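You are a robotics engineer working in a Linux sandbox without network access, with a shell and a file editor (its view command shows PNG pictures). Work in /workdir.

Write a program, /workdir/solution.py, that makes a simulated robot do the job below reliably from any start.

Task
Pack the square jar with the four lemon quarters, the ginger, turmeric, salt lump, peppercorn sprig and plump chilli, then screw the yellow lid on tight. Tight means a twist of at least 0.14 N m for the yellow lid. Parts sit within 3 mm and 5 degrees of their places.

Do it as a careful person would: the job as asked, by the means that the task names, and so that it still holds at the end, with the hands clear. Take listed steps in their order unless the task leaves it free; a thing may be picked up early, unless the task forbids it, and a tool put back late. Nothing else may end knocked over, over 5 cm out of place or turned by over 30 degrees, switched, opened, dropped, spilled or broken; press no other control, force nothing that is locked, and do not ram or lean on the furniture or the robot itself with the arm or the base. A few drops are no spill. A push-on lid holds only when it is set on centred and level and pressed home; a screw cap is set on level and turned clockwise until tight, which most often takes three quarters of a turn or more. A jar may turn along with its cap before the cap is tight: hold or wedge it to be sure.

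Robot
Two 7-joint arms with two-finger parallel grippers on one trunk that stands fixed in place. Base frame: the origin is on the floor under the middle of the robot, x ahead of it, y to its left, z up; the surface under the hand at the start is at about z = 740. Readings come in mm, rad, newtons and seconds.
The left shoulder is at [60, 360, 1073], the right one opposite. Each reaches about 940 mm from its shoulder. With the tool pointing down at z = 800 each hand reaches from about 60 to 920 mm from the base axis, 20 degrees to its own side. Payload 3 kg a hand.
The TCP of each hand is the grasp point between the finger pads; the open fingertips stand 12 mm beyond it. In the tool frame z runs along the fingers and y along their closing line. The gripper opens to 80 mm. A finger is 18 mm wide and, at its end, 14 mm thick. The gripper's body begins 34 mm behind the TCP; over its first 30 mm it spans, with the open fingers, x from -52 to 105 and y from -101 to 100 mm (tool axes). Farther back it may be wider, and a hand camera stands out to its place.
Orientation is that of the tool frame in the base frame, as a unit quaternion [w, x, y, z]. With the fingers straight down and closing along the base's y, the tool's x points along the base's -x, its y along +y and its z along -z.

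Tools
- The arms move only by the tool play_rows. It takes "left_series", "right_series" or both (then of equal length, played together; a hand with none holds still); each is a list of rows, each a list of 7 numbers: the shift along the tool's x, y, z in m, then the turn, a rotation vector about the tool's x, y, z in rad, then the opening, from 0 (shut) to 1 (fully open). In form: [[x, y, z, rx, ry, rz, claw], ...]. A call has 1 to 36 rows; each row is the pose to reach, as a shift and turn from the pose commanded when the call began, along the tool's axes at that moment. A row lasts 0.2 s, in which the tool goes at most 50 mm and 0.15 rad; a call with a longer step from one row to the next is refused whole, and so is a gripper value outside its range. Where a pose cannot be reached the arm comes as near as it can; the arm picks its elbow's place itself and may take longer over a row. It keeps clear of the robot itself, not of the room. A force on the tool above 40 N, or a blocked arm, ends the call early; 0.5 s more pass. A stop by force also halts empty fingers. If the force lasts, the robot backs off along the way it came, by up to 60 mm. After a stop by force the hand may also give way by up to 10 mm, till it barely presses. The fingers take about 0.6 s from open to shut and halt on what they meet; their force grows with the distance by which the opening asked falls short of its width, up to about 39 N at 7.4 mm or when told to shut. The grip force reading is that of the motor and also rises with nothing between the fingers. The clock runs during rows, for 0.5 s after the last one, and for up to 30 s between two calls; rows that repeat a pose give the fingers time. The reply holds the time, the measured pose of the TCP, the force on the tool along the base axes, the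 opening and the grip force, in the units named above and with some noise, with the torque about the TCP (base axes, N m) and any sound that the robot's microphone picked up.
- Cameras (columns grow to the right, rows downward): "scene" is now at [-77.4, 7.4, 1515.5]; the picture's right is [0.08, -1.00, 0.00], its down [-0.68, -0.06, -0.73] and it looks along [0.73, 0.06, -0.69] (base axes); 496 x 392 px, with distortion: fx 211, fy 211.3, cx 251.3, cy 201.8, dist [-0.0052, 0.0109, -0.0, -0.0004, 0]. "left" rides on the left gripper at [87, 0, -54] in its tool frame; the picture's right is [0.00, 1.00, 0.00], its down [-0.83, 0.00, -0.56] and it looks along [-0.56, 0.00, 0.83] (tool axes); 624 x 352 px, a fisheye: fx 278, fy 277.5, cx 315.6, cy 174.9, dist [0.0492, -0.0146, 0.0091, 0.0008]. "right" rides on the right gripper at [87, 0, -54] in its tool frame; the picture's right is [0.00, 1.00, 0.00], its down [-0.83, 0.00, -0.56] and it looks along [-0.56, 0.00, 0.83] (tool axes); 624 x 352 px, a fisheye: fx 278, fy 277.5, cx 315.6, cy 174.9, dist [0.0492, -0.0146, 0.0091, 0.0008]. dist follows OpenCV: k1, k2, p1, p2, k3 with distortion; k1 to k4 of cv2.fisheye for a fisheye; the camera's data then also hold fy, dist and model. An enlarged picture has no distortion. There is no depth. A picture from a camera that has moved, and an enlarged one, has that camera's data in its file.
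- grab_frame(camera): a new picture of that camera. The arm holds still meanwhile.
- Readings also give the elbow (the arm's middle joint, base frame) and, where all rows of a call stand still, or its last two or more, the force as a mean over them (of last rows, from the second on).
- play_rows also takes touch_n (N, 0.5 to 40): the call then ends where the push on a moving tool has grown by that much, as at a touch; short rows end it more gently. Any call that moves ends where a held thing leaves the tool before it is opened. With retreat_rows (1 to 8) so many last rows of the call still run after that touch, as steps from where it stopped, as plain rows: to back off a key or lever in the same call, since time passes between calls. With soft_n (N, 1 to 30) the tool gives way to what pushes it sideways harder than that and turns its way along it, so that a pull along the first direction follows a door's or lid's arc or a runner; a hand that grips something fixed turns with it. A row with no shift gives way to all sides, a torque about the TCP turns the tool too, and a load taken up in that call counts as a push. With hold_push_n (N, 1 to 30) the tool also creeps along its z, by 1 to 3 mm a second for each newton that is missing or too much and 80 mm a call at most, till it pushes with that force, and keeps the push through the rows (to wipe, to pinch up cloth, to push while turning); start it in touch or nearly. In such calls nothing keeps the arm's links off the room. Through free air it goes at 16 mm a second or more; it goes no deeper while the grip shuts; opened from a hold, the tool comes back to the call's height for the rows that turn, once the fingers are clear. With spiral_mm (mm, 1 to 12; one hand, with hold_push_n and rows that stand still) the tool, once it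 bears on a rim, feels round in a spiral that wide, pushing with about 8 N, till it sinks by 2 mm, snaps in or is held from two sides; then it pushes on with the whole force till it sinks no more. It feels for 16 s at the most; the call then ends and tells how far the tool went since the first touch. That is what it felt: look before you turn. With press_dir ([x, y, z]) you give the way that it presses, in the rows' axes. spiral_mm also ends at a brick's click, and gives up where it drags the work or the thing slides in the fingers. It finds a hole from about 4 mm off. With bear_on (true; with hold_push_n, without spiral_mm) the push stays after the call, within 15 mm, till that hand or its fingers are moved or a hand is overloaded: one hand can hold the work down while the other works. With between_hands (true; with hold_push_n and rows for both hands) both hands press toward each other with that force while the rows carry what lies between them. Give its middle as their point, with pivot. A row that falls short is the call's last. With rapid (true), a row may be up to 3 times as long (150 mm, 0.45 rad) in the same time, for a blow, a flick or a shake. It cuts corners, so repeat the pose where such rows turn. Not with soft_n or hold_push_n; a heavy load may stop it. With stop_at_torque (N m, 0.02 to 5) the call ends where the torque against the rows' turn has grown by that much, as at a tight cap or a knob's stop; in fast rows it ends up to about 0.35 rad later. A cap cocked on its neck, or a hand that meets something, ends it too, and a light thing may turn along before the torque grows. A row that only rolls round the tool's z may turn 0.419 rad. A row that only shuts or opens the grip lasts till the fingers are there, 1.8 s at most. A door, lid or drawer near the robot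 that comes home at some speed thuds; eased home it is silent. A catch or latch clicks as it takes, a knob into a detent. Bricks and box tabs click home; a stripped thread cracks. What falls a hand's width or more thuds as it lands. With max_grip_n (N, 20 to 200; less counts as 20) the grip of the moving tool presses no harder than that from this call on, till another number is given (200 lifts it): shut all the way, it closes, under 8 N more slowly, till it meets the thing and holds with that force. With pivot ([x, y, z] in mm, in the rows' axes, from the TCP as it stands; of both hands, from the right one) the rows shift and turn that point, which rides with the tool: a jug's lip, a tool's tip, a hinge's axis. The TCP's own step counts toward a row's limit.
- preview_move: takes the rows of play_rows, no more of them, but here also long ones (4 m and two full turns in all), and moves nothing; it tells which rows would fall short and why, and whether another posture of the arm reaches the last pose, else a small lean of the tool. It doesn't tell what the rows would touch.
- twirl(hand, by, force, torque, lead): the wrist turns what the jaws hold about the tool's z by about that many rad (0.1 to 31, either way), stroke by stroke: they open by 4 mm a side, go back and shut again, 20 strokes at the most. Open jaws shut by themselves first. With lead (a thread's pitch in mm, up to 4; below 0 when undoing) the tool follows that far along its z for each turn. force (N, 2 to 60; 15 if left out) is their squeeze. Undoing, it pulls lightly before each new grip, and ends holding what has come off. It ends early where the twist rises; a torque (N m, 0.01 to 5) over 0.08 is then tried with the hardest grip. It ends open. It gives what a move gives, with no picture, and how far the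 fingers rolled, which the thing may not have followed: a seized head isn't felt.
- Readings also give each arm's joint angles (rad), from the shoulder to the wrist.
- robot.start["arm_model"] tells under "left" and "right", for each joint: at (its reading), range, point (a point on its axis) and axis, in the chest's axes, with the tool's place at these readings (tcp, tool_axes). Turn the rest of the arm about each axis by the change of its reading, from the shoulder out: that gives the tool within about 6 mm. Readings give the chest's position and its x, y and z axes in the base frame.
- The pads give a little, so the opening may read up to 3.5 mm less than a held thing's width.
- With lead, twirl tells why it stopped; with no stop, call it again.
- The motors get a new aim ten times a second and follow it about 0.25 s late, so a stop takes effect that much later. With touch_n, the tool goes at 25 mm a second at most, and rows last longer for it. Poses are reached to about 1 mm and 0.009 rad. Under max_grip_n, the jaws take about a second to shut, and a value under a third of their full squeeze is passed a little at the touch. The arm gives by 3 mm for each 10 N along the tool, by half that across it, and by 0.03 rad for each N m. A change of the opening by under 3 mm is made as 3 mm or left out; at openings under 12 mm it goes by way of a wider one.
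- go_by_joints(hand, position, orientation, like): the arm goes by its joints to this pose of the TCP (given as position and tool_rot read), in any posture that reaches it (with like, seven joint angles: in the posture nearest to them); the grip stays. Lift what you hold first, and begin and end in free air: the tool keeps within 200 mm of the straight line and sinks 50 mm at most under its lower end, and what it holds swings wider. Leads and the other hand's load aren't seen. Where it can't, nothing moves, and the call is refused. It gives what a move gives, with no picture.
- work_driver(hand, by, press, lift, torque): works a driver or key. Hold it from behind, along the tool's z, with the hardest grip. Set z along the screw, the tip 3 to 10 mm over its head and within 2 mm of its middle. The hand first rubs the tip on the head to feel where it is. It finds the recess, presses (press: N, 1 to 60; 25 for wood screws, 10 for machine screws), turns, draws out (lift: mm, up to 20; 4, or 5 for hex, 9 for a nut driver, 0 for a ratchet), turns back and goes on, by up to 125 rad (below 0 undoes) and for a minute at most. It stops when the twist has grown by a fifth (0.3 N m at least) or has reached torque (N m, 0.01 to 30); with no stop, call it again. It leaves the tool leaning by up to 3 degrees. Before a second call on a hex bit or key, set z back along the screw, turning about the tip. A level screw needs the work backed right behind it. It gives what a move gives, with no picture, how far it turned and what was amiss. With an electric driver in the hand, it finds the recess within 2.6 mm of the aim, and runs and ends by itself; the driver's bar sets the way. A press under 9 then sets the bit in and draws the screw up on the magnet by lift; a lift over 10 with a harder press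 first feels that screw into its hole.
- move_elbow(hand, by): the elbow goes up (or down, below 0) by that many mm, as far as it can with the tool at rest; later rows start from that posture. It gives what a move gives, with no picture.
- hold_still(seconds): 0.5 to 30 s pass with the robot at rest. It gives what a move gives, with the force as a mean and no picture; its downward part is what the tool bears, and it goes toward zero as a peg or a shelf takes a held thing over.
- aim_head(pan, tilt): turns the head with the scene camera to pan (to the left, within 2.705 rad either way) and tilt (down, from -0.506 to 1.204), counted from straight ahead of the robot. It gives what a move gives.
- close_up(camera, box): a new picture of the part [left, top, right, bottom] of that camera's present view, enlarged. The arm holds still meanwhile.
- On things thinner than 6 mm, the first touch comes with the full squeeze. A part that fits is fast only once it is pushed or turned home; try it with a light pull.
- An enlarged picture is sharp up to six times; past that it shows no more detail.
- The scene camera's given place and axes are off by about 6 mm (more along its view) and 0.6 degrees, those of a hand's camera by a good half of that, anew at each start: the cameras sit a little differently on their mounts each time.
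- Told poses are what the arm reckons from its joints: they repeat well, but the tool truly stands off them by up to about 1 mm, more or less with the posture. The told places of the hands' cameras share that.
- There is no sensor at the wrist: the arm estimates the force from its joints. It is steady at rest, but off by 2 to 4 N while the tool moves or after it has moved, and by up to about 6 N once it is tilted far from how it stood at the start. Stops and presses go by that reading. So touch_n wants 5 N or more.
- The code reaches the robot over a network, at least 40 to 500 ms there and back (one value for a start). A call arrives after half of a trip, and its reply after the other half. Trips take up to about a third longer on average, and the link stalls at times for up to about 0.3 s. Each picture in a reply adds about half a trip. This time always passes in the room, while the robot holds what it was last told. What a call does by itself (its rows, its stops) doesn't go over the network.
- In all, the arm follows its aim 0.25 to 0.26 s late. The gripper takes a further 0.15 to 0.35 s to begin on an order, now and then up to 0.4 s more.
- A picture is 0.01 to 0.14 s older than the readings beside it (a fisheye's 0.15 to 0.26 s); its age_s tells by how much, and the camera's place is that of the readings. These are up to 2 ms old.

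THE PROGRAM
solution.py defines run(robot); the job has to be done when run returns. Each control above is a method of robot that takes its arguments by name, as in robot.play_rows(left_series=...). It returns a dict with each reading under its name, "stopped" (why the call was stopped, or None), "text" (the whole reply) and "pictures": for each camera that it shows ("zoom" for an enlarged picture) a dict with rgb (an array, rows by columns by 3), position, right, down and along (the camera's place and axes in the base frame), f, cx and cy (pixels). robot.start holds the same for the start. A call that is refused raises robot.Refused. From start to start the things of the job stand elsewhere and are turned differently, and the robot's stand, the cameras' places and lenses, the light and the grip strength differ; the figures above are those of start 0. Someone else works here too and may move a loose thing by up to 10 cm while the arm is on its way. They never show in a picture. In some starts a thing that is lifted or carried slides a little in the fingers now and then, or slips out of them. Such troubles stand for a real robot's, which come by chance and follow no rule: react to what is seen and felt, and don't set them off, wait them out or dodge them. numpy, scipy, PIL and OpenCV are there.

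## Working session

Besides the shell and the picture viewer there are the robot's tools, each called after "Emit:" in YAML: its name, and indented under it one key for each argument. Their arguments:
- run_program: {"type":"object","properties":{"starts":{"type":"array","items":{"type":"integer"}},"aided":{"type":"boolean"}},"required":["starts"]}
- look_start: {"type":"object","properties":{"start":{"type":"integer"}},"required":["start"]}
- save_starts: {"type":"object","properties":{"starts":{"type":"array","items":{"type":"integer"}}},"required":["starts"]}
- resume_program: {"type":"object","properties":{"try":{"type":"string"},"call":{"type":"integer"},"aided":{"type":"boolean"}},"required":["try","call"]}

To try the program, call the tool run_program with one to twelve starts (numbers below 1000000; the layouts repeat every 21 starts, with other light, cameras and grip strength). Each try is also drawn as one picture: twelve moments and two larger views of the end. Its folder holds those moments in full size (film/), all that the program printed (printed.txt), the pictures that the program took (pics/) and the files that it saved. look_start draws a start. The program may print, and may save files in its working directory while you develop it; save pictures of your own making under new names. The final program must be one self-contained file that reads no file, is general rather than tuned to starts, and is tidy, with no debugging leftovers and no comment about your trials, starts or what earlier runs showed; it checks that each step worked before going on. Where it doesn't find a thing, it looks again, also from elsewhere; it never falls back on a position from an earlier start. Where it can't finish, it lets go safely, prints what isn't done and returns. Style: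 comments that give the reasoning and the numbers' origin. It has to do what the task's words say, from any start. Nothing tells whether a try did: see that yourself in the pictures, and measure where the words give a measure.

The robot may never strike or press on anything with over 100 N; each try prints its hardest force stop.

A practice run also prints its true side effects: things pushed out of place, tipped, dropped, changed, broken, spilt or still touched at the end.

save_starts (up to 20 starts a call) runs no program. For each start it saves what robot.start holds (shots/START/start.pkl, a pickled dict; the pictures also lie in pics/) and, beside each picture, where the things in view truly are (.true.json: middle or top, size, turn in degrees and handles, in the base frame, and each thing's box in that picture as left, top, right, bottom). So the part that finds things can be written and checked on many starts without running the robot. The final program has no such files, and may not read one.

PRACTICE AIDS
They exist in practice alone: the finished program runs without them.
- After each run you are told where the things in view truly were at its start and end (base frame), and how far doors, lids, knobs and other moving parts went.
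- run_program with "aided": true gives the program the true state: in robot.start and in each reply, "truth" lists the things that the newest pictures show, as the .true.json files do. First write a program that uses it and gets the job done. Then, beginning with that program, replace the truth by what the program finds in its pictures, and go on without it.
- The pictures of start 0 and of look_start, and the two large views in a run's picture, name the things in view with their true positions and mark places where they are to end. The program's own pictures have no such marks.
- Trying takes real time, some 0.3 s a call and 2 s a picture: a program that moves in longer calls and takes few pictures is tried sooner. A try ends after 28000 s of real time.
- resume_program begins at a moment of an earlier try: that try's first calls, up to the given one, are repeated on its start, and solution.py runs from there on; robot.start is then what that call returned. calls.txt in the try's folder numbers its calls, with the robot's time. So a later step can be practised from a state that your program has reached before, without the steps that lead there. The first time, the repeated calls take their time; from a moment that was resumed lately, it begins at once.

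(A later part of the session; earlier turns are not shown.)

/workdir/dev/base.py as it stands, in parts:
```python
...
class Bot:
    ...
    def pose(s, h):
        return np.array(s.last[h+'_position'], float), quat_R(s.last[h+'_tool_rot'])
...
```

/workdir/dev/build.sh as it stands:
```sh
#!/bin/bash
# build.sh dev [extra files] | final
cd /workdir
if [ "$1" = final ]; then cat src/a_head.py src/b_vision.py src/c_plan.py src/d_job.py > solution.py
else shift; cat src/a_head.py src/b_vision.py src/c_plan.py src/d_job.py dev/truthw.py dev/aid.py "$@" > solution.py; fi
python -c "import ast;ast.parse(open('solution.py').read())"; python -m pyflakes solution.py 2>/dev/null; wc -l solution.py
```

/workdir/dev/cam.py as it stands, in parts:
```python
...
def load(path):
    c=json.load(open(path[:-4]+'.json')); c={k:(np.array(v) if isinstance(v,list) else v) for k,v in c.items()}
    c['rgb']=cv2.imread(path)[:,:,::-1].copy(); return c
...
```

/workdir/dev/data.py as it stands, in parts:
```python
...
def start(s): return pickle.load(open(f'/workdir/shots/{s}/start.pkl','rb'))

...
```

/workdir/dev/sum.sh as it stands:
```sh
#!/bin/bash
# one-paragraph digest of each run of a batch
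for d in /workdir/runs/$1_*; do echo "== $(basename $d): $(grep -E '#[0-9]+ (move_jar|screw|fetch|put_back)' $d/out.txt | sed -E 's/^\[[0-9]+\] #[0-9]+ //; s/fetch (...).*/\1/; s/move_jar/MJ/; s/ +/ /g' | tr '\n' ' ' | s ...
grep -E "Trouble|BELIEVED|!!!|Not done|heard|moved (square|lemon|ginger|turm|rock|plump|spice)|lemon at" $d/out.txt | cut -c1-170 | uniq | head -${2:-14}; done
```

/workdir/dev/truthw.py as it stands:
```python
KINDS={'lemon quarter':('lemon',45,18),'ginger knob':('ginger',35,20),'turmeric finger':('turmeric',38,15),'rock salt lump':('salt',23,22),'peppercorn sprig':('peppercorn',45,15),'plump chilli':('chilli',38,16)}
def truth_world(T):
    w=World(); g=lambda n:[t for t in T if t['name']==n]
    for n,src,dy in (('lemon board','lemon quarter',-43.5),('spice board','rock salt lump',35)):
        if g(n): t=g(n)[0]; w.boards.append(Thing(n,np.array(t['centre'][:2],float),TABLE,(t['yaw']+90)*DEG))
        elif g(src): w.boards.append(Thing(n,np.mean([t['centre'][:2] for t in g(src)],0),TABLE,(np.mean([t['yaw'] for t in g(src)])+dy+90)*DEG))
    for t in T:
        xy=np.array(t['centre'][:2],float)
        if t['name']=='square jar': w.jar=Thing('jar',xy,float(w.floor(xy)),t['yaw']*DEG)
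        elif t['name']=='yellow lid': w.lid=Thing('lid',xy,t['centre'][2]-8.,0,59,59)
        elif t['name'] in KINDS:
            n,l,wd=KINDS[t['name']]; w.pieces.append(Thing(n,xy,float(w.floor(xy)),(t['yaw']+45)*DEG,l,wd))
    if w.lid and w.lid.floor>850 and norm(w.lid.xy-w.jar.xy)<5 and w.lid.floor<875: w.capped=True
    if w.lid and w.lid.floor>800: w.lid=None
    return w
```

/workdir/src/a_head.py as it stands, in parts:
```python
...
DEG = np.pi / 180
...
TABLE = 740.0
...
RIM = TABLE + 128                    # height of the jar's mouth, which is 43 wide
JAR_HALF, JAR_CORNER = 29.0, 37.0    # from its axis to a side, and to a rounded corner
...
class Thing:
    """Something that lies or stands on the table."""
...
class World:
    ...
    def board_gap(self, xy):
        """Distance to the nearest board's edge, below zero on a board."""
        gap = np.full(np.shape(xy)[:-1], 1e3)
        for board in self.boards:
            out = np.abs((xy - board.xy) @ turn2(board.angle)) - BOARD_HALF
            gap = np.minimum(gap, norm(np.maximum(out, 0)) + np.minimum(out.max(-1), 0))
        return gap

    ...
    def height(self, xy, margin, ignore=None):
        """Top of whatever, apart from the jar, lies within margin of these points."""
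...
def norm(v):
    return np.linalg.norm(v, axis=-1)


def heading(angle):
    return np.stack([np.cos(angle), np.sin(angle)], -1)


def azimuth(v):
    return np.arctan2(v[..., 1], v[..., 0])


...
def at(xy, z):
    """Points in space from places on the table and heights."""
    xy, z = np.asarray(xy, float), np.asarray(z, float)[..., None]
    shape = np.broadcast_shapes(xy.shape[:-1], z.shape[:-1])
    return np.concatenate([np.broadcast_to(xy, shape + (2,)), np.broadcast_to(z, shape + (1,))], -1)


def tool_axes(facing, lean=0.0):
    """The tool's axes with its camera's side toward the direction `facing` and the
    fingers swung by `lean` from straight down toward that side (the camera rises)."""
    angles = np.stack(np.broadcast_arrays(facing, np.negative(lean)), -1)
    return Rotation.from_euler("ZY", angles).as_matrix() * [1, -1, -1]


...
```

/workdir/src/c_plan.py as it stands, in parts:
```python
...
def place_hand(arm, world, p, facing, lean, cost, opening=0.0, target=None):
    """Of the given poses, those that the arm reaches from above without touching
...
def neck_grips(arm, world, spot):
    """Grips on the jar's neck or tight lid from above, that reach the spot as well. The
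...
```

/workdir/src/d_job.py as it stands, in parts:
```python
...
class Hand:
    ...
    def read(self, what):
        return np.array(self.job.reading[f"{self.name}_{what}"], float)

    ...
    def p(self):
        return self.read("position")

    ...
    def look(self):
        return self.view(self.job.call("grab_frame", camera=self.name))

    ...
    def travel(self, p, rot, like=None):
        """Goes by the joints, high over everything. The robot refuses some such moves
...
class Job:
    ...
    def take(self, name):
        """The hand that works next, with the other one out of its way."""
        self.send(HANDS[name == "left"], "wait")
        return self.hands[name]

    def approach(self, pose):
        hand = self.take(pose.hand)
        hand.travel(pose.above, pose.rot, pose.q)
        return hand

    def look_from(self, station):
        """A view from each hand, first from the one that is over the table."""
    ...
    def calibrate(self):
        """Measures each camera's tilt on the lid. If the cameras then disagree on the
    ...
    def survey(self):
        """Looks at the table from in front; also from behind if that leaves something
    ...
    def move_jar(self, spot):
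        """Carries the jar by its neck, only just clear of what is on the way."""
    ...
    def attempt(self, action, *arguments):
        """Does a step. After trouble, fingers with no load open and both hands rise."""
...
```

Emit:
run_program:
  starts: [31,1090,50,51,52,53,54,55,56,57,58,59]
  aided: true

```text
start 31: the program ran to its end; ended at 775 s after 327 calls; force stops 0; side effects: none; picture: runs/038_start31/film.png
truly, at the start (base frame, mm): square jar middle [769.0, 114.0, 804.0], turned -79.0 degrees; lemon quarter middle [768.0, 328.0, 759.0], turned -62.0 degrees; lemon quarter middle [750.0, 250.0, 759.0], turned -37.0 degrees; lemon quarter middle [863.0, 312.0, 759.0], turned -45.0 degrees; lemon quarter middle [847.0, 238.0, 759.0], turned -70.0 degrees; ginger knob middle [654.0, 1.0, 759.0], turned -47.0 degrees; turmeric finger middle [664.0, -83.0, 758.0], turned -32.0 degrees; rock salt lump middle [721.0, -38.0, 759.0], turned -122.0 degrees; peppercorn sprig middle [778.0, 11.0, 757.0], turned -37.0 degrees; plump chilli middle [784.0, -86.0, 757.0], turned -40.0 degrees; yellow lid middle [646.0, 114.0, 748.0], turned -84.0 degrees; spice board middle [722.0, -37.0, 745.0], turned -87.0 degrees
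truly, at the end (base frame, mm): square jar middle [736.0, 97.0, 804.0], turned -79.0 degrees; yellow lid middle [736.0, 97.0, 863.0], turned -100.0 degrees

start 1090: the program ran to its end; ended at 1632 s after 594 calls; force stops 0; side effects: none; picture: runs/038_start1090/film.png
truly, at the start (base frame, mm): square jar middle [801.0, 111.0, 804.0], turned -90.0 degrees; lemon quarter middle [717.0, 290.0, 759.0], turned -55.0 degrees; lemon quarter middle [709.0, 210.0, 759.0], turned -30.0 degrees; lemon quarter middle [813.0, 286.0, 759.0], turned -38.0 degrees; lemon quarter middle [806.0, 211.0, 759.0], turned -63.0 degrees; ginger knob middle [715.0, 1.0, 759.0], turned -56.0 degrees; turmeric finger middle [712.0, -83.0, 758.0], turned -41.0 degrees; rock salt lump middle [775.0, -47.0, 759.0], turned -131.0 degrees; peppercorn sprig middle [838.0, -7.0, 757.0], turned -46.0 degrees; plump chilli middle [830.0, -103.0, 757.0], turned -48.0 degrees; yellow lid middle [696.0, 117.0, 748.0], turned -82.0 degrees; lemon board middle [763.0, 255.0, 745.0], turned -90.0 degrees; spice board middle [776.0, -46.0, 745.0], turned -96.0 degrees
truly, at the end (base frame, mm): square jar middle [624.0, 13.0, 804.0], turned -90.0 degrees; yellow lid middle [696.0, 117.0, 748.0], turned -82.0 degrees

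start 50: the program ran to its end; ended at 773 s after 351 calls; force stops 0; side effects: none; picture: runs/038_start50/film.png
truly, at the start (base frame, mm): square jar middle [797.0, 115.0, 804.0], turned -68.0 degrees; lemon quarter middle [710.0, 353.0, 759.0], turned -85.0 degrees; lemon quarter middle [663.0, 288.0, 759.0], turned -60.0 degrees; lemon quarter middle [791.0, 300.0, 759.0], turned -68.0 degrees; lemon quarter middle [747.0, 239.0, 759.0], turned -93.0 degrees; ginger knob middle [691.0, 2.0, 759.0], turned -65.0 degrees; turmeric finger middle [675.0, -81.0, 758.0], turned -50.0 degrees; rock salt lump middle [743.0, -56.0, 759.0], turned -140.0 degrees; peppercorn sprig middle [812.0, -26.0, 757.0], turned -55.0 degrees; plump chilli middle [788.0, -120.0, 757.0], turned -58.0 degrees; yellow lid middle [707.0, 123.0, 748.0], turned -87.0 degrees; spice board middle [744.0, -55.0, 745.0], turned -105.0 degrees; lemon board middle [732.0, 300.0, 745.0], turned -120.0 degrees
truly, at the end (base frame, mm): square jar middle [792.0, 106.0, 804.0], turned -69.0 degrees; yellow lid middle [792.0, 106.0, 863.0], turned -102.0 degrees

start 51: the program ran to its end; ended at 710 s after 315 calls; force stops 0; side effects: none; picture: runs/038_start51/film.png
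truly, at the start (base frame, mm): square jar middle [776.0, 99.0, 804.0], turned -121.0 degrees; lemon quarter middle [678.0, 374.0, 759.0], turned -66.0 degrees; lemon quarter middle [655.0, 297.0, 759.0], turned -41.0 degrees; lemon quarter middle [772.0, 351.0, 759.0], turned -49.0 degrees; lemon quarter middle [751.0, 278.0, 759.0], turned -74.0 degrees; ginger knob middle [739.0, -36.0, 759.0], turned -50.0 degrees; turmeric finger middle [744.0, -120.0, 758.0], turned -35.0 degrees; rock salt lump middle [804.0, -78.0, 759.0], turned -125.0 degrees; peppercorn sprig middle [862.0, -31.0, 757.0], turned -40.0 degrees; plump chilli middle [864.0, -128.0, 757.0], turned -42.0 degrees; yellow lid middle [652.0, 173.0, 748.0], turned -93.0 degrees; lemon board middle [716.0, 330.0, 745.0], turned -101.0 degrees; spice board middle [804.0, -77.0, 745.0], turned -90.0 degrees
truly, at the end (base frame, mm): square jar middle [775.0, 97.0, 804.0], turned -123.0 degrees; yellow lid middle [775.0, 97.0, 863.0], turned -94.0 degrees

start 52: the program ran to its end; ended at 876 s after 344 calls; force stops 0; side effects: none; picture: runs/038_start52/film.png
truly, at the start (base frame, mm): square jar middle [769.0, 114.0, 804.0], turned -79.0 degrees; lemon quarter middle [768.0, 328.0, 759.0], turned -62.0 degrees; lemon quarter middle [750.0, 249.0, 759.0], turned -37.0 degrees; lemon quarter middle [863.0, 311.0, 759.0], turned -45.0 degrees; lemon quarter middle [847.0, 238.0, 759.0], turned -70.0 degrees; ginger knob middle [654.0, 0.0, 759.0], turned -47.0 degrees; turmeric finger middle [664.0, -83.0, 758.0], turned -32.0 degrees; rock salt lump middle [721.0, -39.0, 759.0], turned -122.0 degrees; peppercorn sprig middle [778.0, 10.0, 757.0],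 turned -37.0 degrees; plump chilli middle [784.0, -86.0, 757.0], turned -40.0 degrees; yellow lid middle [646.0, 114.0, 748.0], turned -84.0 degrees; spice board middle [722.0, -38.0, 745.0], turned -87.0 degrees; lemon board middle [809.0, 287.0, 745.0], turned -97.0 degrees
truly, at the end (base frame, mm): square jar middle [770.0, 111.0, 804.0], turned -81.0 degrees; yellow lid middle [770.0, 111.0, 863.0], turned -101.0 degrees

start 53: the program ran to its end; ended at 741 s after 336 calls; force stops 0; side effects: none; picture: runs/038_start53/film.png
truly, at the start (base frame, mm): square jar middle [830.0, 101.0, 804.0], turned -112.0 degrees; lemon quarter middle [755.0, 361.0, 759.0], turned -69.0 degrees; lemon quarter middle [729.0, 285.0, 759.0], turned -44.0 degrees; lemon quarter middle [848.0, 332.0, 759.0], turned -52.0 degrees; lemon quarter middle [823.0, 262.0, 759.0], turned -77.0 degrees; ginger knob middle [673.0, -52.0, 759.0], turned -50.0 degrees; turmeric finger middle [678.0, -136.0, 758.0], turned -35.0 degrees; rock salt lump middle [738.0, -94.0, 759.0], turned -125.0 degrees; peppercorn sprig middle [796.0, -48.0, 757.0], turned -40.0 degrees; plump chilli middle [798.0, -145.0, 757.0], turned -42.0 degrees; yellow lid middle [719.0, 47.0, 748.0], turned -95.0 degrees; spice board middle [738.0, -93.0, 745.0], turned -90.0 degrees; lemon board middle [791.0, 315.0, 745.0], turned -104.0 degrees
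truly, at the end (base frame, mm): square jar middle [805.0, 97.0, 804.0], turned -114.0 degrees; yellow lid middle [805.0, 97.0, 863.0], turned -96.0 degrees

start 54: the program ran to its end; ended at 848 s after 333 calls; force stops 0; side effects: none; picture: runs/038_start54/film.png
truly, at the start (base frame, mm): square jar middle [804.0, 135.0, 804.0], turned -114.0 degrees; lemon quarter middle [696.0, 382.0, 759.0], turned -77.0 degrees; lemon quarter middle [659.0, 311.0, 759.0], turned -52.0 degrees; lemon quarter middle [784.0, 341.0, 759.0], turned -60.0 degrees; lemon quarter middle [748.0, 274.0, 759.0], turned -85.0 degrees; ginger knob middle [634.0, -8.0, 759.0], turned -63.0 degrees; turmeric finger middle [620.0, -90.0, 758.0], turned -48.0 degrees; rock salt lump middle [687.0, -64.0, 759.0], turned -138.0 degrees; peppercorn sprig middle [755.0, -32.0, 757.0], turned -53.0 degrees; plump chilli middle [734.0, -127.0, 757.0], turned -56.0 degrees; yellow lid middle [698.0, 154.0, 748.0], turned -84.0 degrees; spice board middle [688.0, -63.0, 745.0], turned -103.0 degrees; lemon board middle [725.0, 332.0, 745.0], turned -112.0 degrees
truly, at the end (base frame, mm): square jar middle [793.0, 131.0, 804.0], turned -116.0 degrees; yellow lid middle [793.0, 131.0, 863.0], turned -86.0 degrees

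start 55: the program ran to its end; ended at 783 s after 320 calls; force stops 0; side effects: none; picture: runs/038_start55/film.png
truly, at the start (base frame, mm): square jar middle [742.0, 93.0, 804.0], turned -86.0 degrees; lemon quarter middle [755.0, 367.0, 759.0], turned -93.0 degrees; lemon quarter middle [700.0, 309.0, 759.0], turned -68.0 degrees; lemon quarter middle [828.0, 304.0, 759.0], turned -76.0 degrees; lemon quarter middle [777.0, 249.0, 759.0], turned -101.0 degrees; ginger knob middle [655.0, -19.0, 759.0], turned -58.0 degrees; turmeric finger middle [649.0, -103.0, 758.0], turned -43.0 degrees; rock salt lump middle [714.0, -70.0, 759.0], turned -133.0 degrees; peppercorn sprig middle [778.0, -32.0, 757.0], turned -48.0 degrees; plump chilli middle [767.0, -128.0, 757.0], turned -50.0 degrees; yellow lid middle [618.0, 95.0, 748.0], turned -67.0 degrees; spice board middle [715.0, -69.0, 745.0], turned -98.0 degrees; lemon board middle [770.0, 311.0, 745.0], turned -128.0 degrees
truly, at the end (base frame, mm): square jar middle [745.0, 108.0, 804.0], turned -87.0 degrees; yellow lid middle [745.0, 108.0, 863.0], turned -68.0 degrees

start 56: the program ran to its end; ended at 694 s after 328 calls; force stops 0; side effects: none; picture: runs/038_start56/film.png
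truly, at the start (base frame, mm): square jar middle [798.0, 123.0, 804.0], turned -94.0 degrees; lemon quarter middle [653.0, 343.0, 759.0], turned -32.0 degrees; lemon quarter middle [677.0, 266.0, 759.0], turned -7.0 degrees; lemon quarter middle [744.0, 376.0, 759.0], turned -15.0 degrees; lemon quarter middle [766.0, 304.0, 759.0], turned -40.0 degrees; ginger knob middle [637.0, -19.0, 759.0], turned -38.0 degrees; turmeric finger middle [659.0, -100.0, 758.0], turned -23.0 degrees; rock salt lump middle [709.0, -46.0, 759.0], turned -113.0 degrees; peppercorn sprig middle [757.0, 11.0, 757.0], turned -28.0 degrees; plump chilli middle [778.0, -83.0, 757.0], turned -31.0 degrees; yellow lid middle [636.0, 156.0, 748.0], turned -93.0 degrees; lemon board middle [709.0, 328.0, 745.0], turned -67.0 degrees; spice board middle [709.0, -45.0, 745.0], turned -78.0 degrees
truly, at the end (base frame, mm): square jar middle [803.0, 107.0, 804.0], turned -100.0 degrees; yellow lid middle [803.0, 107.0, 863.0], turned -110.0 degrees; lemon board middle [709.0, 328.0, 745.0], turned -67.0 degrees

start 57: the program ran to its end; ended at 764 s after 353 calls; force stops 0; side effects: none; picture: runs/038_start57/film.png
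truly, at the start (base frame, mm): square jar middle [807.0, 104.0, 804.0], turned -102.0 degrees; lemon quarter middle [739.0, 350.0, 759.0], turned -42.0 degrees; lemon quarter middle [749.0, 271.0, 759.0], turned -17.0 degrees; lemon quarter middle [834.0, 366.0, 759.0], turned -25.0 degrees; lemon quarter middle [844.0, 292.0, 759.0], turned -50.0 degrees; ginger knob middle [719.0, 0.0, 759.0], turned -63.0 degrees; turmeric finger middle [706.0, -83.0, 758.0], turned -48.0 degrees; rock salt lump middle [773.0, -55.0, 759.0], turned -138.0 degrees; peppercorn sprig middle [840.0, -22.0, 757.0], turned -53.0 degrees; plump chilli middle [821.0, -117.0, 757.0], turned -55.0 degrees; yellow lid middle [706.0, 123.0, 748.0], turned -129.0 degrees; spice board middle [774.0, -54.0, 745.0], turned -103.0 degrees; lemon board middle [792.0, 326.0, 745.0], turned -77.0 degrees
truly, at the end (base frame, mm): square jar middle [793.0, 106.0, 804.0], turned -104.0 degrees; yellow lid middle [793.0, 106.0, 863.0], turned -146.0 degrees

start 58: the program ran to its end; ended at 714 s after 314 calls; force stops 0; side effects: none; picture: runs/038_start58/film.png
truly, at the start (base frame, mm): square jar middle [773.0, 101.0, 804.0], turned -100.0 degrees; lemon quarter middle [715.0, 288.0, 759.0], turned -47.0 degrees; lemon quarter middle [719.0, 208.0, 759.0], turned -22.0 degrees; lemon quarter middle [811.0, 297.0, 759.0], turned -30.0 degrees; lemon quarter middle [815.0, 222.0, 759.0], turned -55.0 degrees; ginger knob middle [740.0, -5.0, 759.0], turned -62.0 degrees; turmeric finger middle [728.0, -88.0, 758.0], turned -47.0 degrees; rock salt lump middle [795.0, -60.0, 759.0], turned -137.0 degrees; peppercorn sprig middle [862.0, -26.0, 757.0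], turned -52.0 degrees; plump chilli middle [844.0, -121.0, 757.0], turned -54.0 degrees; yellow lid middle [693.0, 108.0, 748.0], turned -86.0 degrees; spice board middle [796.0, -59.0, 745.0], turned -102.0 degrees; lemon board middle [765.0, 260.0, 745.0], turned -82.0 degrees
truly, at the end (base frame, mm): square jar middle [775.0, 100.0, 804.0], turned -102.0 degrees; yellow lid middle [775.0, 100.0, 863.0], turned -102.0 degrees

start 59: the program ran to its end; ended at 852 s after 355 calls; force stops 0; side effects: none; picture: runs/038_start59/film.png
truly, at the start (base frame, mm): square jar middle [777.0, 89.0, 804.0], turned -80.0 degrees; lemon quarter middle [734.0, 295.0, 759.0], turned -18.0 degrees; lemon quarter middle [776.0, 226.0, 759.0], turned 7.0 degrees; lemon quarter middle [814.0, 349.0, 759.0], turned -1.0 degrees; lemon quarter middle [854.0, 285.0, 759.0], turned -26.0 degrees; ginger knob middle [731.0, -25.0, 759.0], turned -48.0 degrees; turmeric finger middle [740.0, -109.0, 758.0], turned -33.0 degrees; rock salt lump middle [798.0, -65.0, 759.0], turned -123.0 degrees; peppercorn sprig middle [855.0, -16.0, 757.0], turned -38.0 degrees; plump chilli middle [860.0, -113.0, 757.0], turned -40.0 degrees; yellow lid middle [644.0, 94.0, 748.0], turned -78.0 degrees; lemon board middle [792.0, 294.0, 745.0], turned -53.0 degrees
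truly, at the end (base frame, mm): square jar middle [738.0, 95.0, 804.0], turned -81.0 degrees; yellow lid middle [738.0, 95.0, 863.0], turned -78.0 degrees
```

```bash
cd /workdir; dev/sum.sh $(ls runs | tail -1 | cut -c1-3)
```

```text
== 038_start1090: llllgin tur sal MJ [801.8 111.1] [828. 108.] pep chi MJ [827.7 106.8] [624. 12.]  |  |  
   [424] moved square jar [801.0, 111.0, 804.0] -> [828.0, 108.0, 804.0] yaw -90.0 -90.0 tilt 0
   [602] moved ginger knob [813.0, 121.0, 760.0] -> [609.0, 26.0, 760.0] yaw 84.0 84.0 tilt 103
   [602] moved turmeric finger [829.0, 118.0, 780.0] -> [625.0, 23.0, 780.0] yaw -172.0 -172.0 tilt 57
   [602] moved square jar [828.0, 108.0, 804.0] -> [624.0, 13.0, 804.0] yaw -90.0 -90.0 tilt 0
Trouble: the jar is not in sight
Not done: the lid is not tight; the jar is not back in its place
== 038_start31: llllgin tur sal pep chi MJ [767.9 114.5] [732. 96.] lid screw  | turned 380 torque 0.03  | [-0.2  0.  -0.4] -1.5   seat [ 0.3 -0.1 0. ] 
   [522] moved square jar [769.0, 114.0, 804.0] -> [733.0, 96.0, 804.0] yaw -79.0 -79.0 tilt 0
== 038_start50: llllgin tur sal pep chi MJ [798.3 112.3] [792. 108.] lid screw  | turned 390 torque -0.23 | [-0.2  0.  -1.3] -1.6   seat [-0.1 -0.3 0.2] 
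Trouble: the jar is not in sight
   [530] moved square jar [797.0, 115.0, 804.0] -> [792.0, 108.0, 804.0] yaw -68.0 -68.0 tilt 0
== 038_start51: llllgin tur sal pep chi lid screw  | turned 380 torque 0.05  | [ 1.5  0.  -1.9] -1.2   seat [0.4 0.4 0.9] 
== 038_start52: llllgin tur sal pep chi MJ [769.6 113.5] [648. 192.] lid screw MJ [650.5 193.5] [769.6 113.5]  | turned 380 torque -0.19 | [ 1.7  0.  -3.7] -1.9   seat [0.5 0.1 0.4] 
   [250] moved lemon board [809.0, 287.0, 745.0] -> [808.0, 283.0, 745.0] yaw -97.0 -98.0 tilt 0
   [571] moved ginger knob [776.0, 99.0, 775.0] -> [654.0, 177.0, 775.0] yaw -152.0 -152.0 tilt 95
   [571] moved rock salt lump [754.0, 108.0, 778.0] -> [632.0, 186.0, 778.0] yaw -169.0 -169.0 tilt 78
   [571] moved square jar [769.0, 114.0, 804.0] -> [648.0, 192.0, 804.0] yaw -79.0 -79.0 tilt 0
   [862] moved ginger knob [657.0, 178.0, 775.0] -> [777.0, 97.0, 775.0] yaw -146.0 -147.0 tilt 101
   [862] moved rock salt lump [635.0, 185.0, 777.0] -> [755.0, 104.0, 777.0] yaw -172.0 -172.0 tilt 79
   [862] moved square jar [650.0, 193.0, 804.0] -> [770.0, 111.0, 804.0] yaw -81.0 -81.0 tilt 0
== 038_start53: llllgin tur sal pep chi MJ [830.2 99.5] [804. 96.] lid screw  | turned 370 torque -0.14 | [-0.6  0.  -0.7] -1.4   seat [-0.6 0.1 0.4] 
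   [499] moved square jar [830.0, 101.0, 804.0] -> [805.0, 97.0, 804.0] yaw -112.0 -112.0 tilt 0
== 038_start54: llllgin tur sal pep chi MJ [804.9 135.5] [792. 132.] lid screw  | turned 380 torque 0.00  | [ 1.2  0.  -0.9] -1.6   seat [-0.3 -0. 0.1] 
   [577] moved square jar [804.0, 135.0, 804.0] -> [794.0, 130.0, 804.0] yaw -114.0 -115.0 tilt 0
== 038_start55: llllgin tur sal MJ [741.6 93.1] [744. 108.] pep chi lid screw  | turned 370 torque 0.17  | [ 1.7  0.  -2.4] -2.1   seat [-0.1 0.1 0.3] 
   [417] moved square jar [742.0, 93.0, 804.0] -> [744.0, 108.0, 804.0] yaw -86.0 -86.0 tilt 0
== 038_start56: llllgin tur sal pep chi MJ [798.4 122.7] [804. 108.] lid screw  | turned 380 torque -0.05 | [ 2.2  0.  -2.6] -2.3   seat [-0. 0.4 0. ] 
   [470] moved square jar [798.0, 123.0, 804.0] -> [804.0, 107.0, 804.0] yaw -94.0 -98.0 tilt 0
== 038_start57: llllgin tur sal MJ [806.3 103.3] [804. 120.] pep chi MJ [803.6 118.7] [792. 108.] lid screw  | turned 380 torque -0.20 | [ 0.4  0.  -1.8] -0.8   seat [-0.4 -0.9 0.2] 
   [382] moved square jar [807.0, 104.0, 804.0] -> [803.0, 119.0, 804.0] yaw -102.0 -102.0 tilt 0
   [528] lemon at [777.0, 98.0, 757.0] tilt 116
   [528] moved square jar [803.0, 119.0, 804.0] -> [791.0, 107.0, 804.0] yaw -102.0 -102.0 tilt 0
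== 038_start58: llllgin tur sal pep chi lid screw  | turned 380 torque -0.17 | [ 0.2  0.  -0.8] -1.4   seat [0.1 0.2 0.7] 
== 038_start59: llllgin tur sal MJ [776.2 88.2] [768. 108.] pep chi MJ [767.9 106.9] [732. 96.] lid screw  | turned 380 torque -0.19 | [ 0.6  0.  -1.4] -1.3   seat [-0. 0. 0.3] 
   [434] lemon at [755.0, 111.0, 754.0] tilt 121
   [434] moved turmeric finger [777.0, 109.0, 774.0] -> [768.0, 128.0, 774.0] yaw -71.0 -72.0 tilt 108
   [434] moved square jar [777.0, 89.0, 804.0] -> [768.0, 107.0, 804.0] yaw -80.0 -80.0 tilt 0
   [602] lemon at [720.0, 99.0, 754.0] tilt 122
   [602] lemon at [716.0, 90.0, 762.0] tilt 155
   [602] moved turmeric finger [768.0, 128.0, 774.0] -> [734.0, 116.0, 774.0] yaw -72.0 -72.0 tilt 108
   [602] moved square jar [768.0, 107.0, 804.0] -> [734.0, 96.0, 804.0] yaw -80.0 -80.0 tilt 0
   [839] moved square jar [735.0, 95.0, 804.0] -> [738.0, 95.0, 804.0] yaw -79.0 -81.0 tilt 0
```

```bash
cd /workdir && export OMP_NUM_THREADS=1 OPENBLAS_NUM_THREADS=1 && cat > /tmp/t.py <<'EOF'
import pickle,glob,numpy as np
from scipy.spatial.transform import Rotation
exec(open('/workdir/src/a_head.py').read()+open('/workdir/dev/truthw.py').read())
np.set_printoptions(precision=0,suppress=True,linewidth=200)
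N={v[0]:k for k,v in KINDS.items()}|{'lid':'yellow lid'}
R={}
for d in sorted(glob.glob('runs/0*/log.pkl')):
    if d.split('/')[1][:3] not in('017','026','033','038'): continue
    for i,e in enumerate(pickle.load(open(d,'rb'))):
        if e['load'] and e['truth'] and e['reading'][e['cam']+'_gripper_force']>3:
            h=e['cam']; p=np.array(e['reading'][h+'_position']); rot=Rotation.from_quat(e['reading'][h+'_tool_rot'],scalar_first=True).as_matrix()
            T=[t for t in e['truth'] if t['name']==N[e['load']]]
            if not T: continue
            t=min(T,key=lambda t:norm(t['centre']-p)); R.setdefault(e['load'],[]).append((d.split('/')[1],i,(t['centre']-p)@rot,t['tilt']))
for n,v in R.items():
    a=np.array([x[2] for x in v]); m=np.median(a,0); print(n,len(v),m,a.std(0).round(1))
    for x in v:
        if norm(x[2]-m)>(3 if n=='lid' else 5): print('    ',x)
EOF
python /tmp/t.py; python - <<'EOF'
import pickle,cv2,numpy as np
L=pickle.load(open('/workdir/runs/038_start1090/log.pkl','rb'))
idx=[i for i,e in enumerate(L) if e['reading']['time_s']>600][:4]; print(idx,[(L[i]['cam'],L[i]['station']) for i in idx])
ims=[cv2.imdecode(L[i]['pic']['rgb'],1)[...,::-1] for i in idx]
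cv2.imwrite('/tmp/a.png',np.vstack([np.hstack(ims[:2]),np.hstack(ims[2:])]))
EOF
```

```text
lemon 192 [-4.  3.  6.] [1. 4. 1.]
     ('017_start12', 9, array([-3., -5.,  6.]), 55)
     ('017_start12', 13, array([-3., -4.,  4.]), 55)
     ('017_start12', 17, array([-4., -5.,  6.]), 45)
     ('017_start13', 9, array([-4., -4.,  5.]), 55)
     ('017_start13', 13, array([-3., -4.,  7.]), 55)
     ('017_start13', 17, array([-3., -4.,  6.]), 45)
     ('017_start14', 9, array([-3., -4.,  7.]), 55)
     ('017_start14', 13, array([-5., -5.,  6.]), 55)
     ('017_start14', 17, array([-2., -4.,  5.]), 55)
     ('017_start17', 9, array([-4., -4.,  5.]), 55)
     ('017_start17', 13, array([-3., -4.,  5.]), 56)
     ('017_start18', 9, array([-3., -4.,  5.]), 55)
     ('017_start18', 13, array([-2., -4.,  2.]), 55)
     ('017_start18', 17, array([-4., -4.,  5.]), 54)
     ('017_start19', 13, array([-4., -5.,  7.]), 55)
     ('017_start20', 9, array([-5., -4.,  5.]), 56)
     ('017_start20', 13, array([-5., -4.,  6.]), 55)
     ('017_start20', 17, array([-4., -4.,  5.]), 44)
     ('017_start22', 9, array([-3., -4.,  7.]), 55)
     ('017_start22', 13, array([-4., -4.,  6.]), 55)
     ('017_start22', 17, array([-2., -5.,  6.]), 45)
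     ('017_start6', 9, array([-4., -4.,  5.]), 55)
     ('017_start6', 13, array([-3., -5.,  7.]), 56)
     ('017_start9', 9, array([-3., -4.,  6.]), 55)
     ('017_start9', 13, array([-3., -4.,  7.]), 55)
     ('017_start9', 17, array([-2., -4.,  6.]), 46)
     ('026_start30', 9, array([-4., -3.,  4.]), 56)
     ('026_start30', 13, array([-5., -4.,  7.]), 55)
     ('026_start30', 17, array([-3., -3.,  6.]), 45)
     ('026_start31', 12, array([ 1.,  3., 12.]), 59)
     ('026_start31', 23, array([-1.,  3., 14.]), 59)
     ('026_start32', 9, array([-3., -4.,  7.]), 55)
     ('026_start32', 13, array([-3., -4.,  8.]), 45)
     ('026_start33', 9, array([-4., -4.,  8.]), 56)
     ('026_start33', 13, array([-4., -4.,  5.]), 56)
     ('026_start33', 17, array([-2., -4.,  7.]), 45)
     ('026_start34', 9, array([-4., -5.,  6.]), 55)
     ('026_start34', 13, array([-5., -5.,  6.]), 55)
     ('026_start34', 17, array([-5., -4.,  7.]), 45)
     ('026_start35', 9, array([-4., -3.,  7.]), 55)
     ('026_start35', 13, array([-5., -4.,  6.]), 56)
     ('026_start35', 17, array([-3., -3.,  6.]), 55)
     ('026_start37', 9, array([-4., -4.,  7.]), 56)
     ('026_start37', 21, array([-7.,  2.,  1.]), 55)
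     ('026_start38', 9, array([-5., -3.,  6.]), 55)
     ('026_start38', 13, array([-5., -4.,  5.]), 56)
     ('026_start39', 9, array([-4., -4.,  8.]), 55)
     ('026_start39', 13, array([-3., -4.,  6.]), 56)
     ('026_start39', 17, array([-3., -5.,  6.]), 56)
     ('026_start40', 13, array([-4., -4.,  5.]), 55)
     ('026_start41', 9, array([-4., -4.,  7.]), 55)
     ('026_start41', 13, array([-6., -3.,  7.]), 56)
     ('026_start41', 17, array([-2., -4.,  5.]), 46)
     ('033_start1000', 9, array([-5., -5.,  6.]), 55)
     ('033_start1000', 13, array([-6., -6.,  7.]), 55)
     ('033_start1000', 17, array([-4., -5.,  6.]), 45)
     ('033_start1007', 13, array([-4., -4.,  7.]), 55)
     ('033_start1007', 17, array([-4., -4.,  7.]), 55)
     ('033_start1007', 21, array([-3., -4.,  5.]), 48)
     ('033_start1008', 9, array([-3., -5.,  6.]), 55)
     ('033_start1008', 13, array([-3., -5.,  5.]), 55)
     ('033_start1013', 9, array([-4., -4.,  7.]), 55)
     ('033_start1016', 9, array([-3., -4.,  5.]), 54)
     ('033_start1016', 13, array([-3., -5.,  6.]), 55)
     ('033_start1016', 17, array([-3., -4.,  6.]), 45)
     ('033_start1020', 9, array([-5., -4.,  7.]), 55)
     ('033_start1020', 13, array([-4., -4.,  7.]), 55)
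     ('033_start1020', 17, array([-2., -5.,  6.]), 45)
     ('033_start1089', 9, array([-5., -3.,  6.]), 55)
     ('033_start1089', 13, array([-5., -4.,  4.]), 56)
     ('033_start1089', 17, array([-7., -3.,  6.]), 55)
     ('033_start1090', 13, array([-3., -5.,  6.]), 55)
     ('033_start3', 9, array([-5., -4.,  6.]), 55)
     ('033_start3', 13, array([-6., -4.,  6.]), 55)
     ('038_start1090', 13, array([-5., -5.,  6.]), 55)
     ('038_start50', 9, array([-3., -4.,  6.]), 54)
     ('038_start50', 13, array([-3., -4.,  6.]), 55)
     ('038_start50', 21, array([-4., -4.,  5.]), 46)
     ('038_start51', 9, array([-4., -4.,  7.]), 56)
     ('038_start51', 13, array([-4., -5.,  7.]), 55)
     ('038_start51', 17, array([-3., -5.,  7.]), 45)
     ('038_start53', 9, array([-4., -4.,  5.]), 56)
     ('038_start53', 13, array([-4., -3.,  6.]), 46)
     ('038_start54', 9, array([-5., -5.,  4.]), 55)
     ('038_start54', 15, array([-6., -5.,  6.]), 55)
     ('038_start54', 19, array([-4., -5.,  5.]), 45)
     ('038_start55', 9, array([-4., -4.,  7.]), 55)
     ('038_start55', 13, array([-4., -4.,  6.]), 55)
     ('038_start56', 9, array([-5., -4.,  6.]), 55)
     ('038_start56', 13, array([-6., -4.,  5.]), 55)
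     ('038_start56', 17, array([-4., -5.,  6.]), 55)
     ('038_start58', 9, array([-4., -3.,  7.]), 56)
     ('038_start58', 21, array([-9.,  3.,  5.]), 58)
     ('038_start59', 9, array([-5., -4.,  6.]), 55)
     ('038_start59', 13, array([-4., -4.,  5.]), 56)
ginger 48 [-3.  3.  6.] [1. 3. 1.]
     ('017_start12', 25, array([-2., -3.,  6.]), 58)
     ('017_start14', 25, array([-3., -3.,  6.]), 58)
     ('017_start20', 25, array([-6., -3.,  5.]), 58)
     ('026_start33', 25, array([-3., -3.,  7.]), 59)
     ('026_start35', 25, array([-1., -4.,  9.]), 58)
     ('026_start41', 25, array([-2., -4.,  7.]), 57)
     ('033_start1007', 32, array([-5., -3.,  8.]), 58)
     ('033_start1010', 28, array([-3., -3.,  6.]), 57)
     ('033_start1013', 25, array([-2., -4.,  6.]), 58)
     ('033_start1020', 25, array([-1., -3.,  9.]), 58)
     ('038_start54', 27, array([-3., -3.,  7.]), 58)
     ('038_start56', 25, array([-2., -3.,  7.]), 58)
turmeric 48 [-3.  3.  8.] [1. 3. 1.]
     ('017_start15', 29, array([-3., -3.,  8.]), 56)
     ('017_start17', 29, array([-3., -4.,  8.]), 56)
     ('017_start18', 29, array([-4., -3.,  8.]), 56)
     ('017_start19', 29, array([-3., -3.,  8.]), 58)
     ('017_start22', 29, array([-3., -3.,  7.]), 56)
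     ('017_start9', 29, array([-4., -3.,  8.]), 56)
     ('026_start30', 29, array([-2., -3.,  7.]), 56)
     ('026_start36', 47, array([-3., -3.,  7.]), 57)
     ('026_start37', 29, array([-2., -3.,  7.]), 55)
     ('026_start38', 29, array([-4., -3.,  8.]), 56)
     ('026_start39', 29, array([-3., -3.,  8.]), 56)
     ('026_start40', 29, array([-3., -3.,  7.]), 56)
     ('033_start1008', 29, array([-3., -3.,  6.]), 57)
     ('033_start1089', 29, array([-3., -4.,  8.]), 57)
     ('033_start1090', 29, array([-4., -3.,  7.]), 57)
     ('033_start15', 29, array([-2., -3.,  7.]), 56)
     ('038_start1090', 29, array([-2., -2.,  7.]), 59)
     ('038_start51', 29, array([-4., -3.,  9.]), 57)
     ('038_start57', 29, array([-1., -2.,  7.]), 58)
     ('038_start58', 29, array([-2., -3.,  9.]), 56)
     ('038_start59', 29, array([-3., -3.,  8.]), 56)
salt 48 [2. 0. 6.] [1. 1. 1.]
peppercorn 48 [-4.  1.  8.] [2. 0. 1.]
     ('026_start31', 46, array([-8.,  2.,  5.]), 56)
chilli 48 [-5.  1.  8.] [1. 1. 1.]
lid 70 [-0. -0.  7.] [1. 0. 1.]
     ('038_start52', 52, array([3., 0., 7.]), 0)
     ('038_start52', 53, array([ 3., -0.,  7.]), 0)
[50, 51, 52, 53] [('left', 'front'), ('right', 'front'), ('left', 'over'), ('right', 'over')]
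```

View /tmp/a.png

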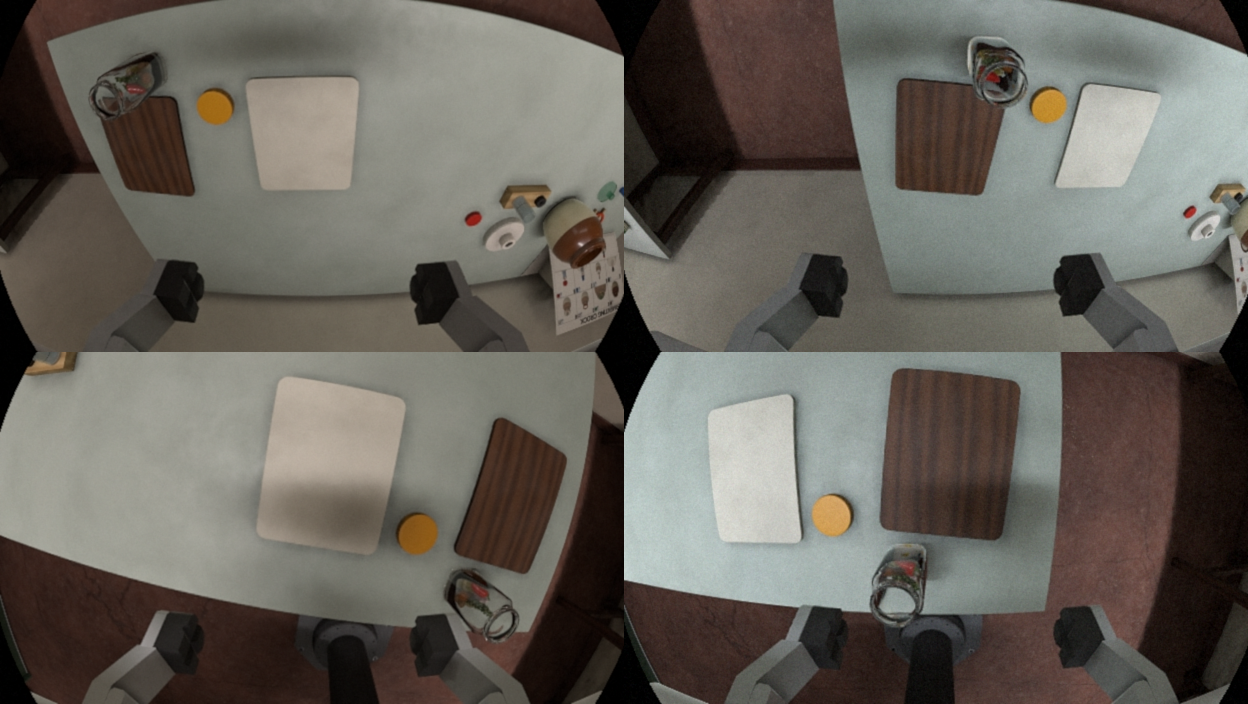

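```bash
cd /workdir && cat > dev/tour.py <<'EOF'
# ======== data gathering: carry the jar about (by truth) and take the usual views
def tw():
    w=truth_world([t for v in TRUTH.values() for t in v])
    w.pieces=[p for p in w.pieces if norm(p.xy-w.jar.xy)>45 and p.xy.tolist() in PIECES0]
    return w
def main(job):
    global PIECES0
    PIECES0=[t['centre'][:2] for v in TRUTH.values() for t in v]
    rng=np.random.default_rng(int(job.reading['left_position'][0]*10+job.reading['right_position'][0]*100+job.reading['head pan, tilt'][0]*1e4)+job.reading['pictures']['left']['rgb'].sum()%1000)
    job.calibrate()
    n=rng.choice([0,4,9,9])
    for _ in range(14):
        if sum(job.packed.values())>=n: break
        job.attempt(job.step)
    job.survey(); keep=job.world
    job.confirm=lambda v,t:Thing('jar',np.array(TRUTH['square jar'][0]['centre'][:2],float))
    def mouth(hand,pose):
        hand.travel(pose.above+at(50*heading(pose.facing),0),tool_axes(pose.facing,-25*DEG),pose.q); hand.look()
    for k in range(9 if n<9 else 7):
        w=keep; job.world=w; w.jar.xy=np.array(TRUTH['square jar'][0]['centre'][:2],float)
        for _ in range(300):
            spot=np.array([rng.uniform(600,890),rng.uniform(-40,260)])
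            onboard=k%4==3 and w.board_gap(spot)<-40
            if (w.height(spot,JAR_CORNER+6)==TABLE) and norm(spot-w.jar.xy)>40 and (k%2 or w.board_gap(spot)<60) and any(neck_grips(a,w,spot) for a in job.arms.values()): break
        else: continue
        try:
            job.move_jar(spot)
            job.look_from('front'); job.look_from('over')
            for h,a in job.arms.items():
                f=azimuth(spot-a.shoulder)+np.pi+rng.uniform(-.5,.5)
                ps=place_hand(a,w,at(spot,RIM+20),np.array([f]),np.array([-40*DEG]),np.zeros(1))
                if ps and rng.random()<.7: mouth(job.take(h),ps[0])
            f=rng.uniform(100,260,6)*DEG
            ps=place_hand(job.arms['left'],w,at(spot,RIM+7),f,np.zeros(6),np.zeros(6))
            if ps: job.approach(ps[0]).look()
        except Trouble as t: print('Trouble',t)
EOF
dev/build.sh dev dev/tour.py; python - <<'EOF'
import pickle
d=pickle.load(open('/workdir/shots/0/start.pkl','rb')); print(d.keys())
EOF
```

```text
1362 solution.py
dict_keys(['stopped', 'text', 'time_s', 'left_position', 'left_tool_rot', 'left_force', 'left_ft_torque', 'left_gripper_width', 'left_gripper_force', 'left_joint angles', 'left_elbow', 'right_position', 'right_tool_rot', 'right_force', 'right_ft_torque', 'right_gripper_width', 'right_gripper_force', 'right_joint angles', 'right_elbow', 'chest position', 'chest axes', 'head pan, tilt', 'pictures', 'arm_model'])
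```

```bash
cd /workdir && sed -i "s/^    rng=np.random.default_rng.*/    rng=np.random.default_rng(int(job.reading['pictures']['left']['rgb'].astype(np.int64).sum()))/" dev/tour.py && dev/build.sh dev dev/tour.py
```

```text
1362 solution.py
```

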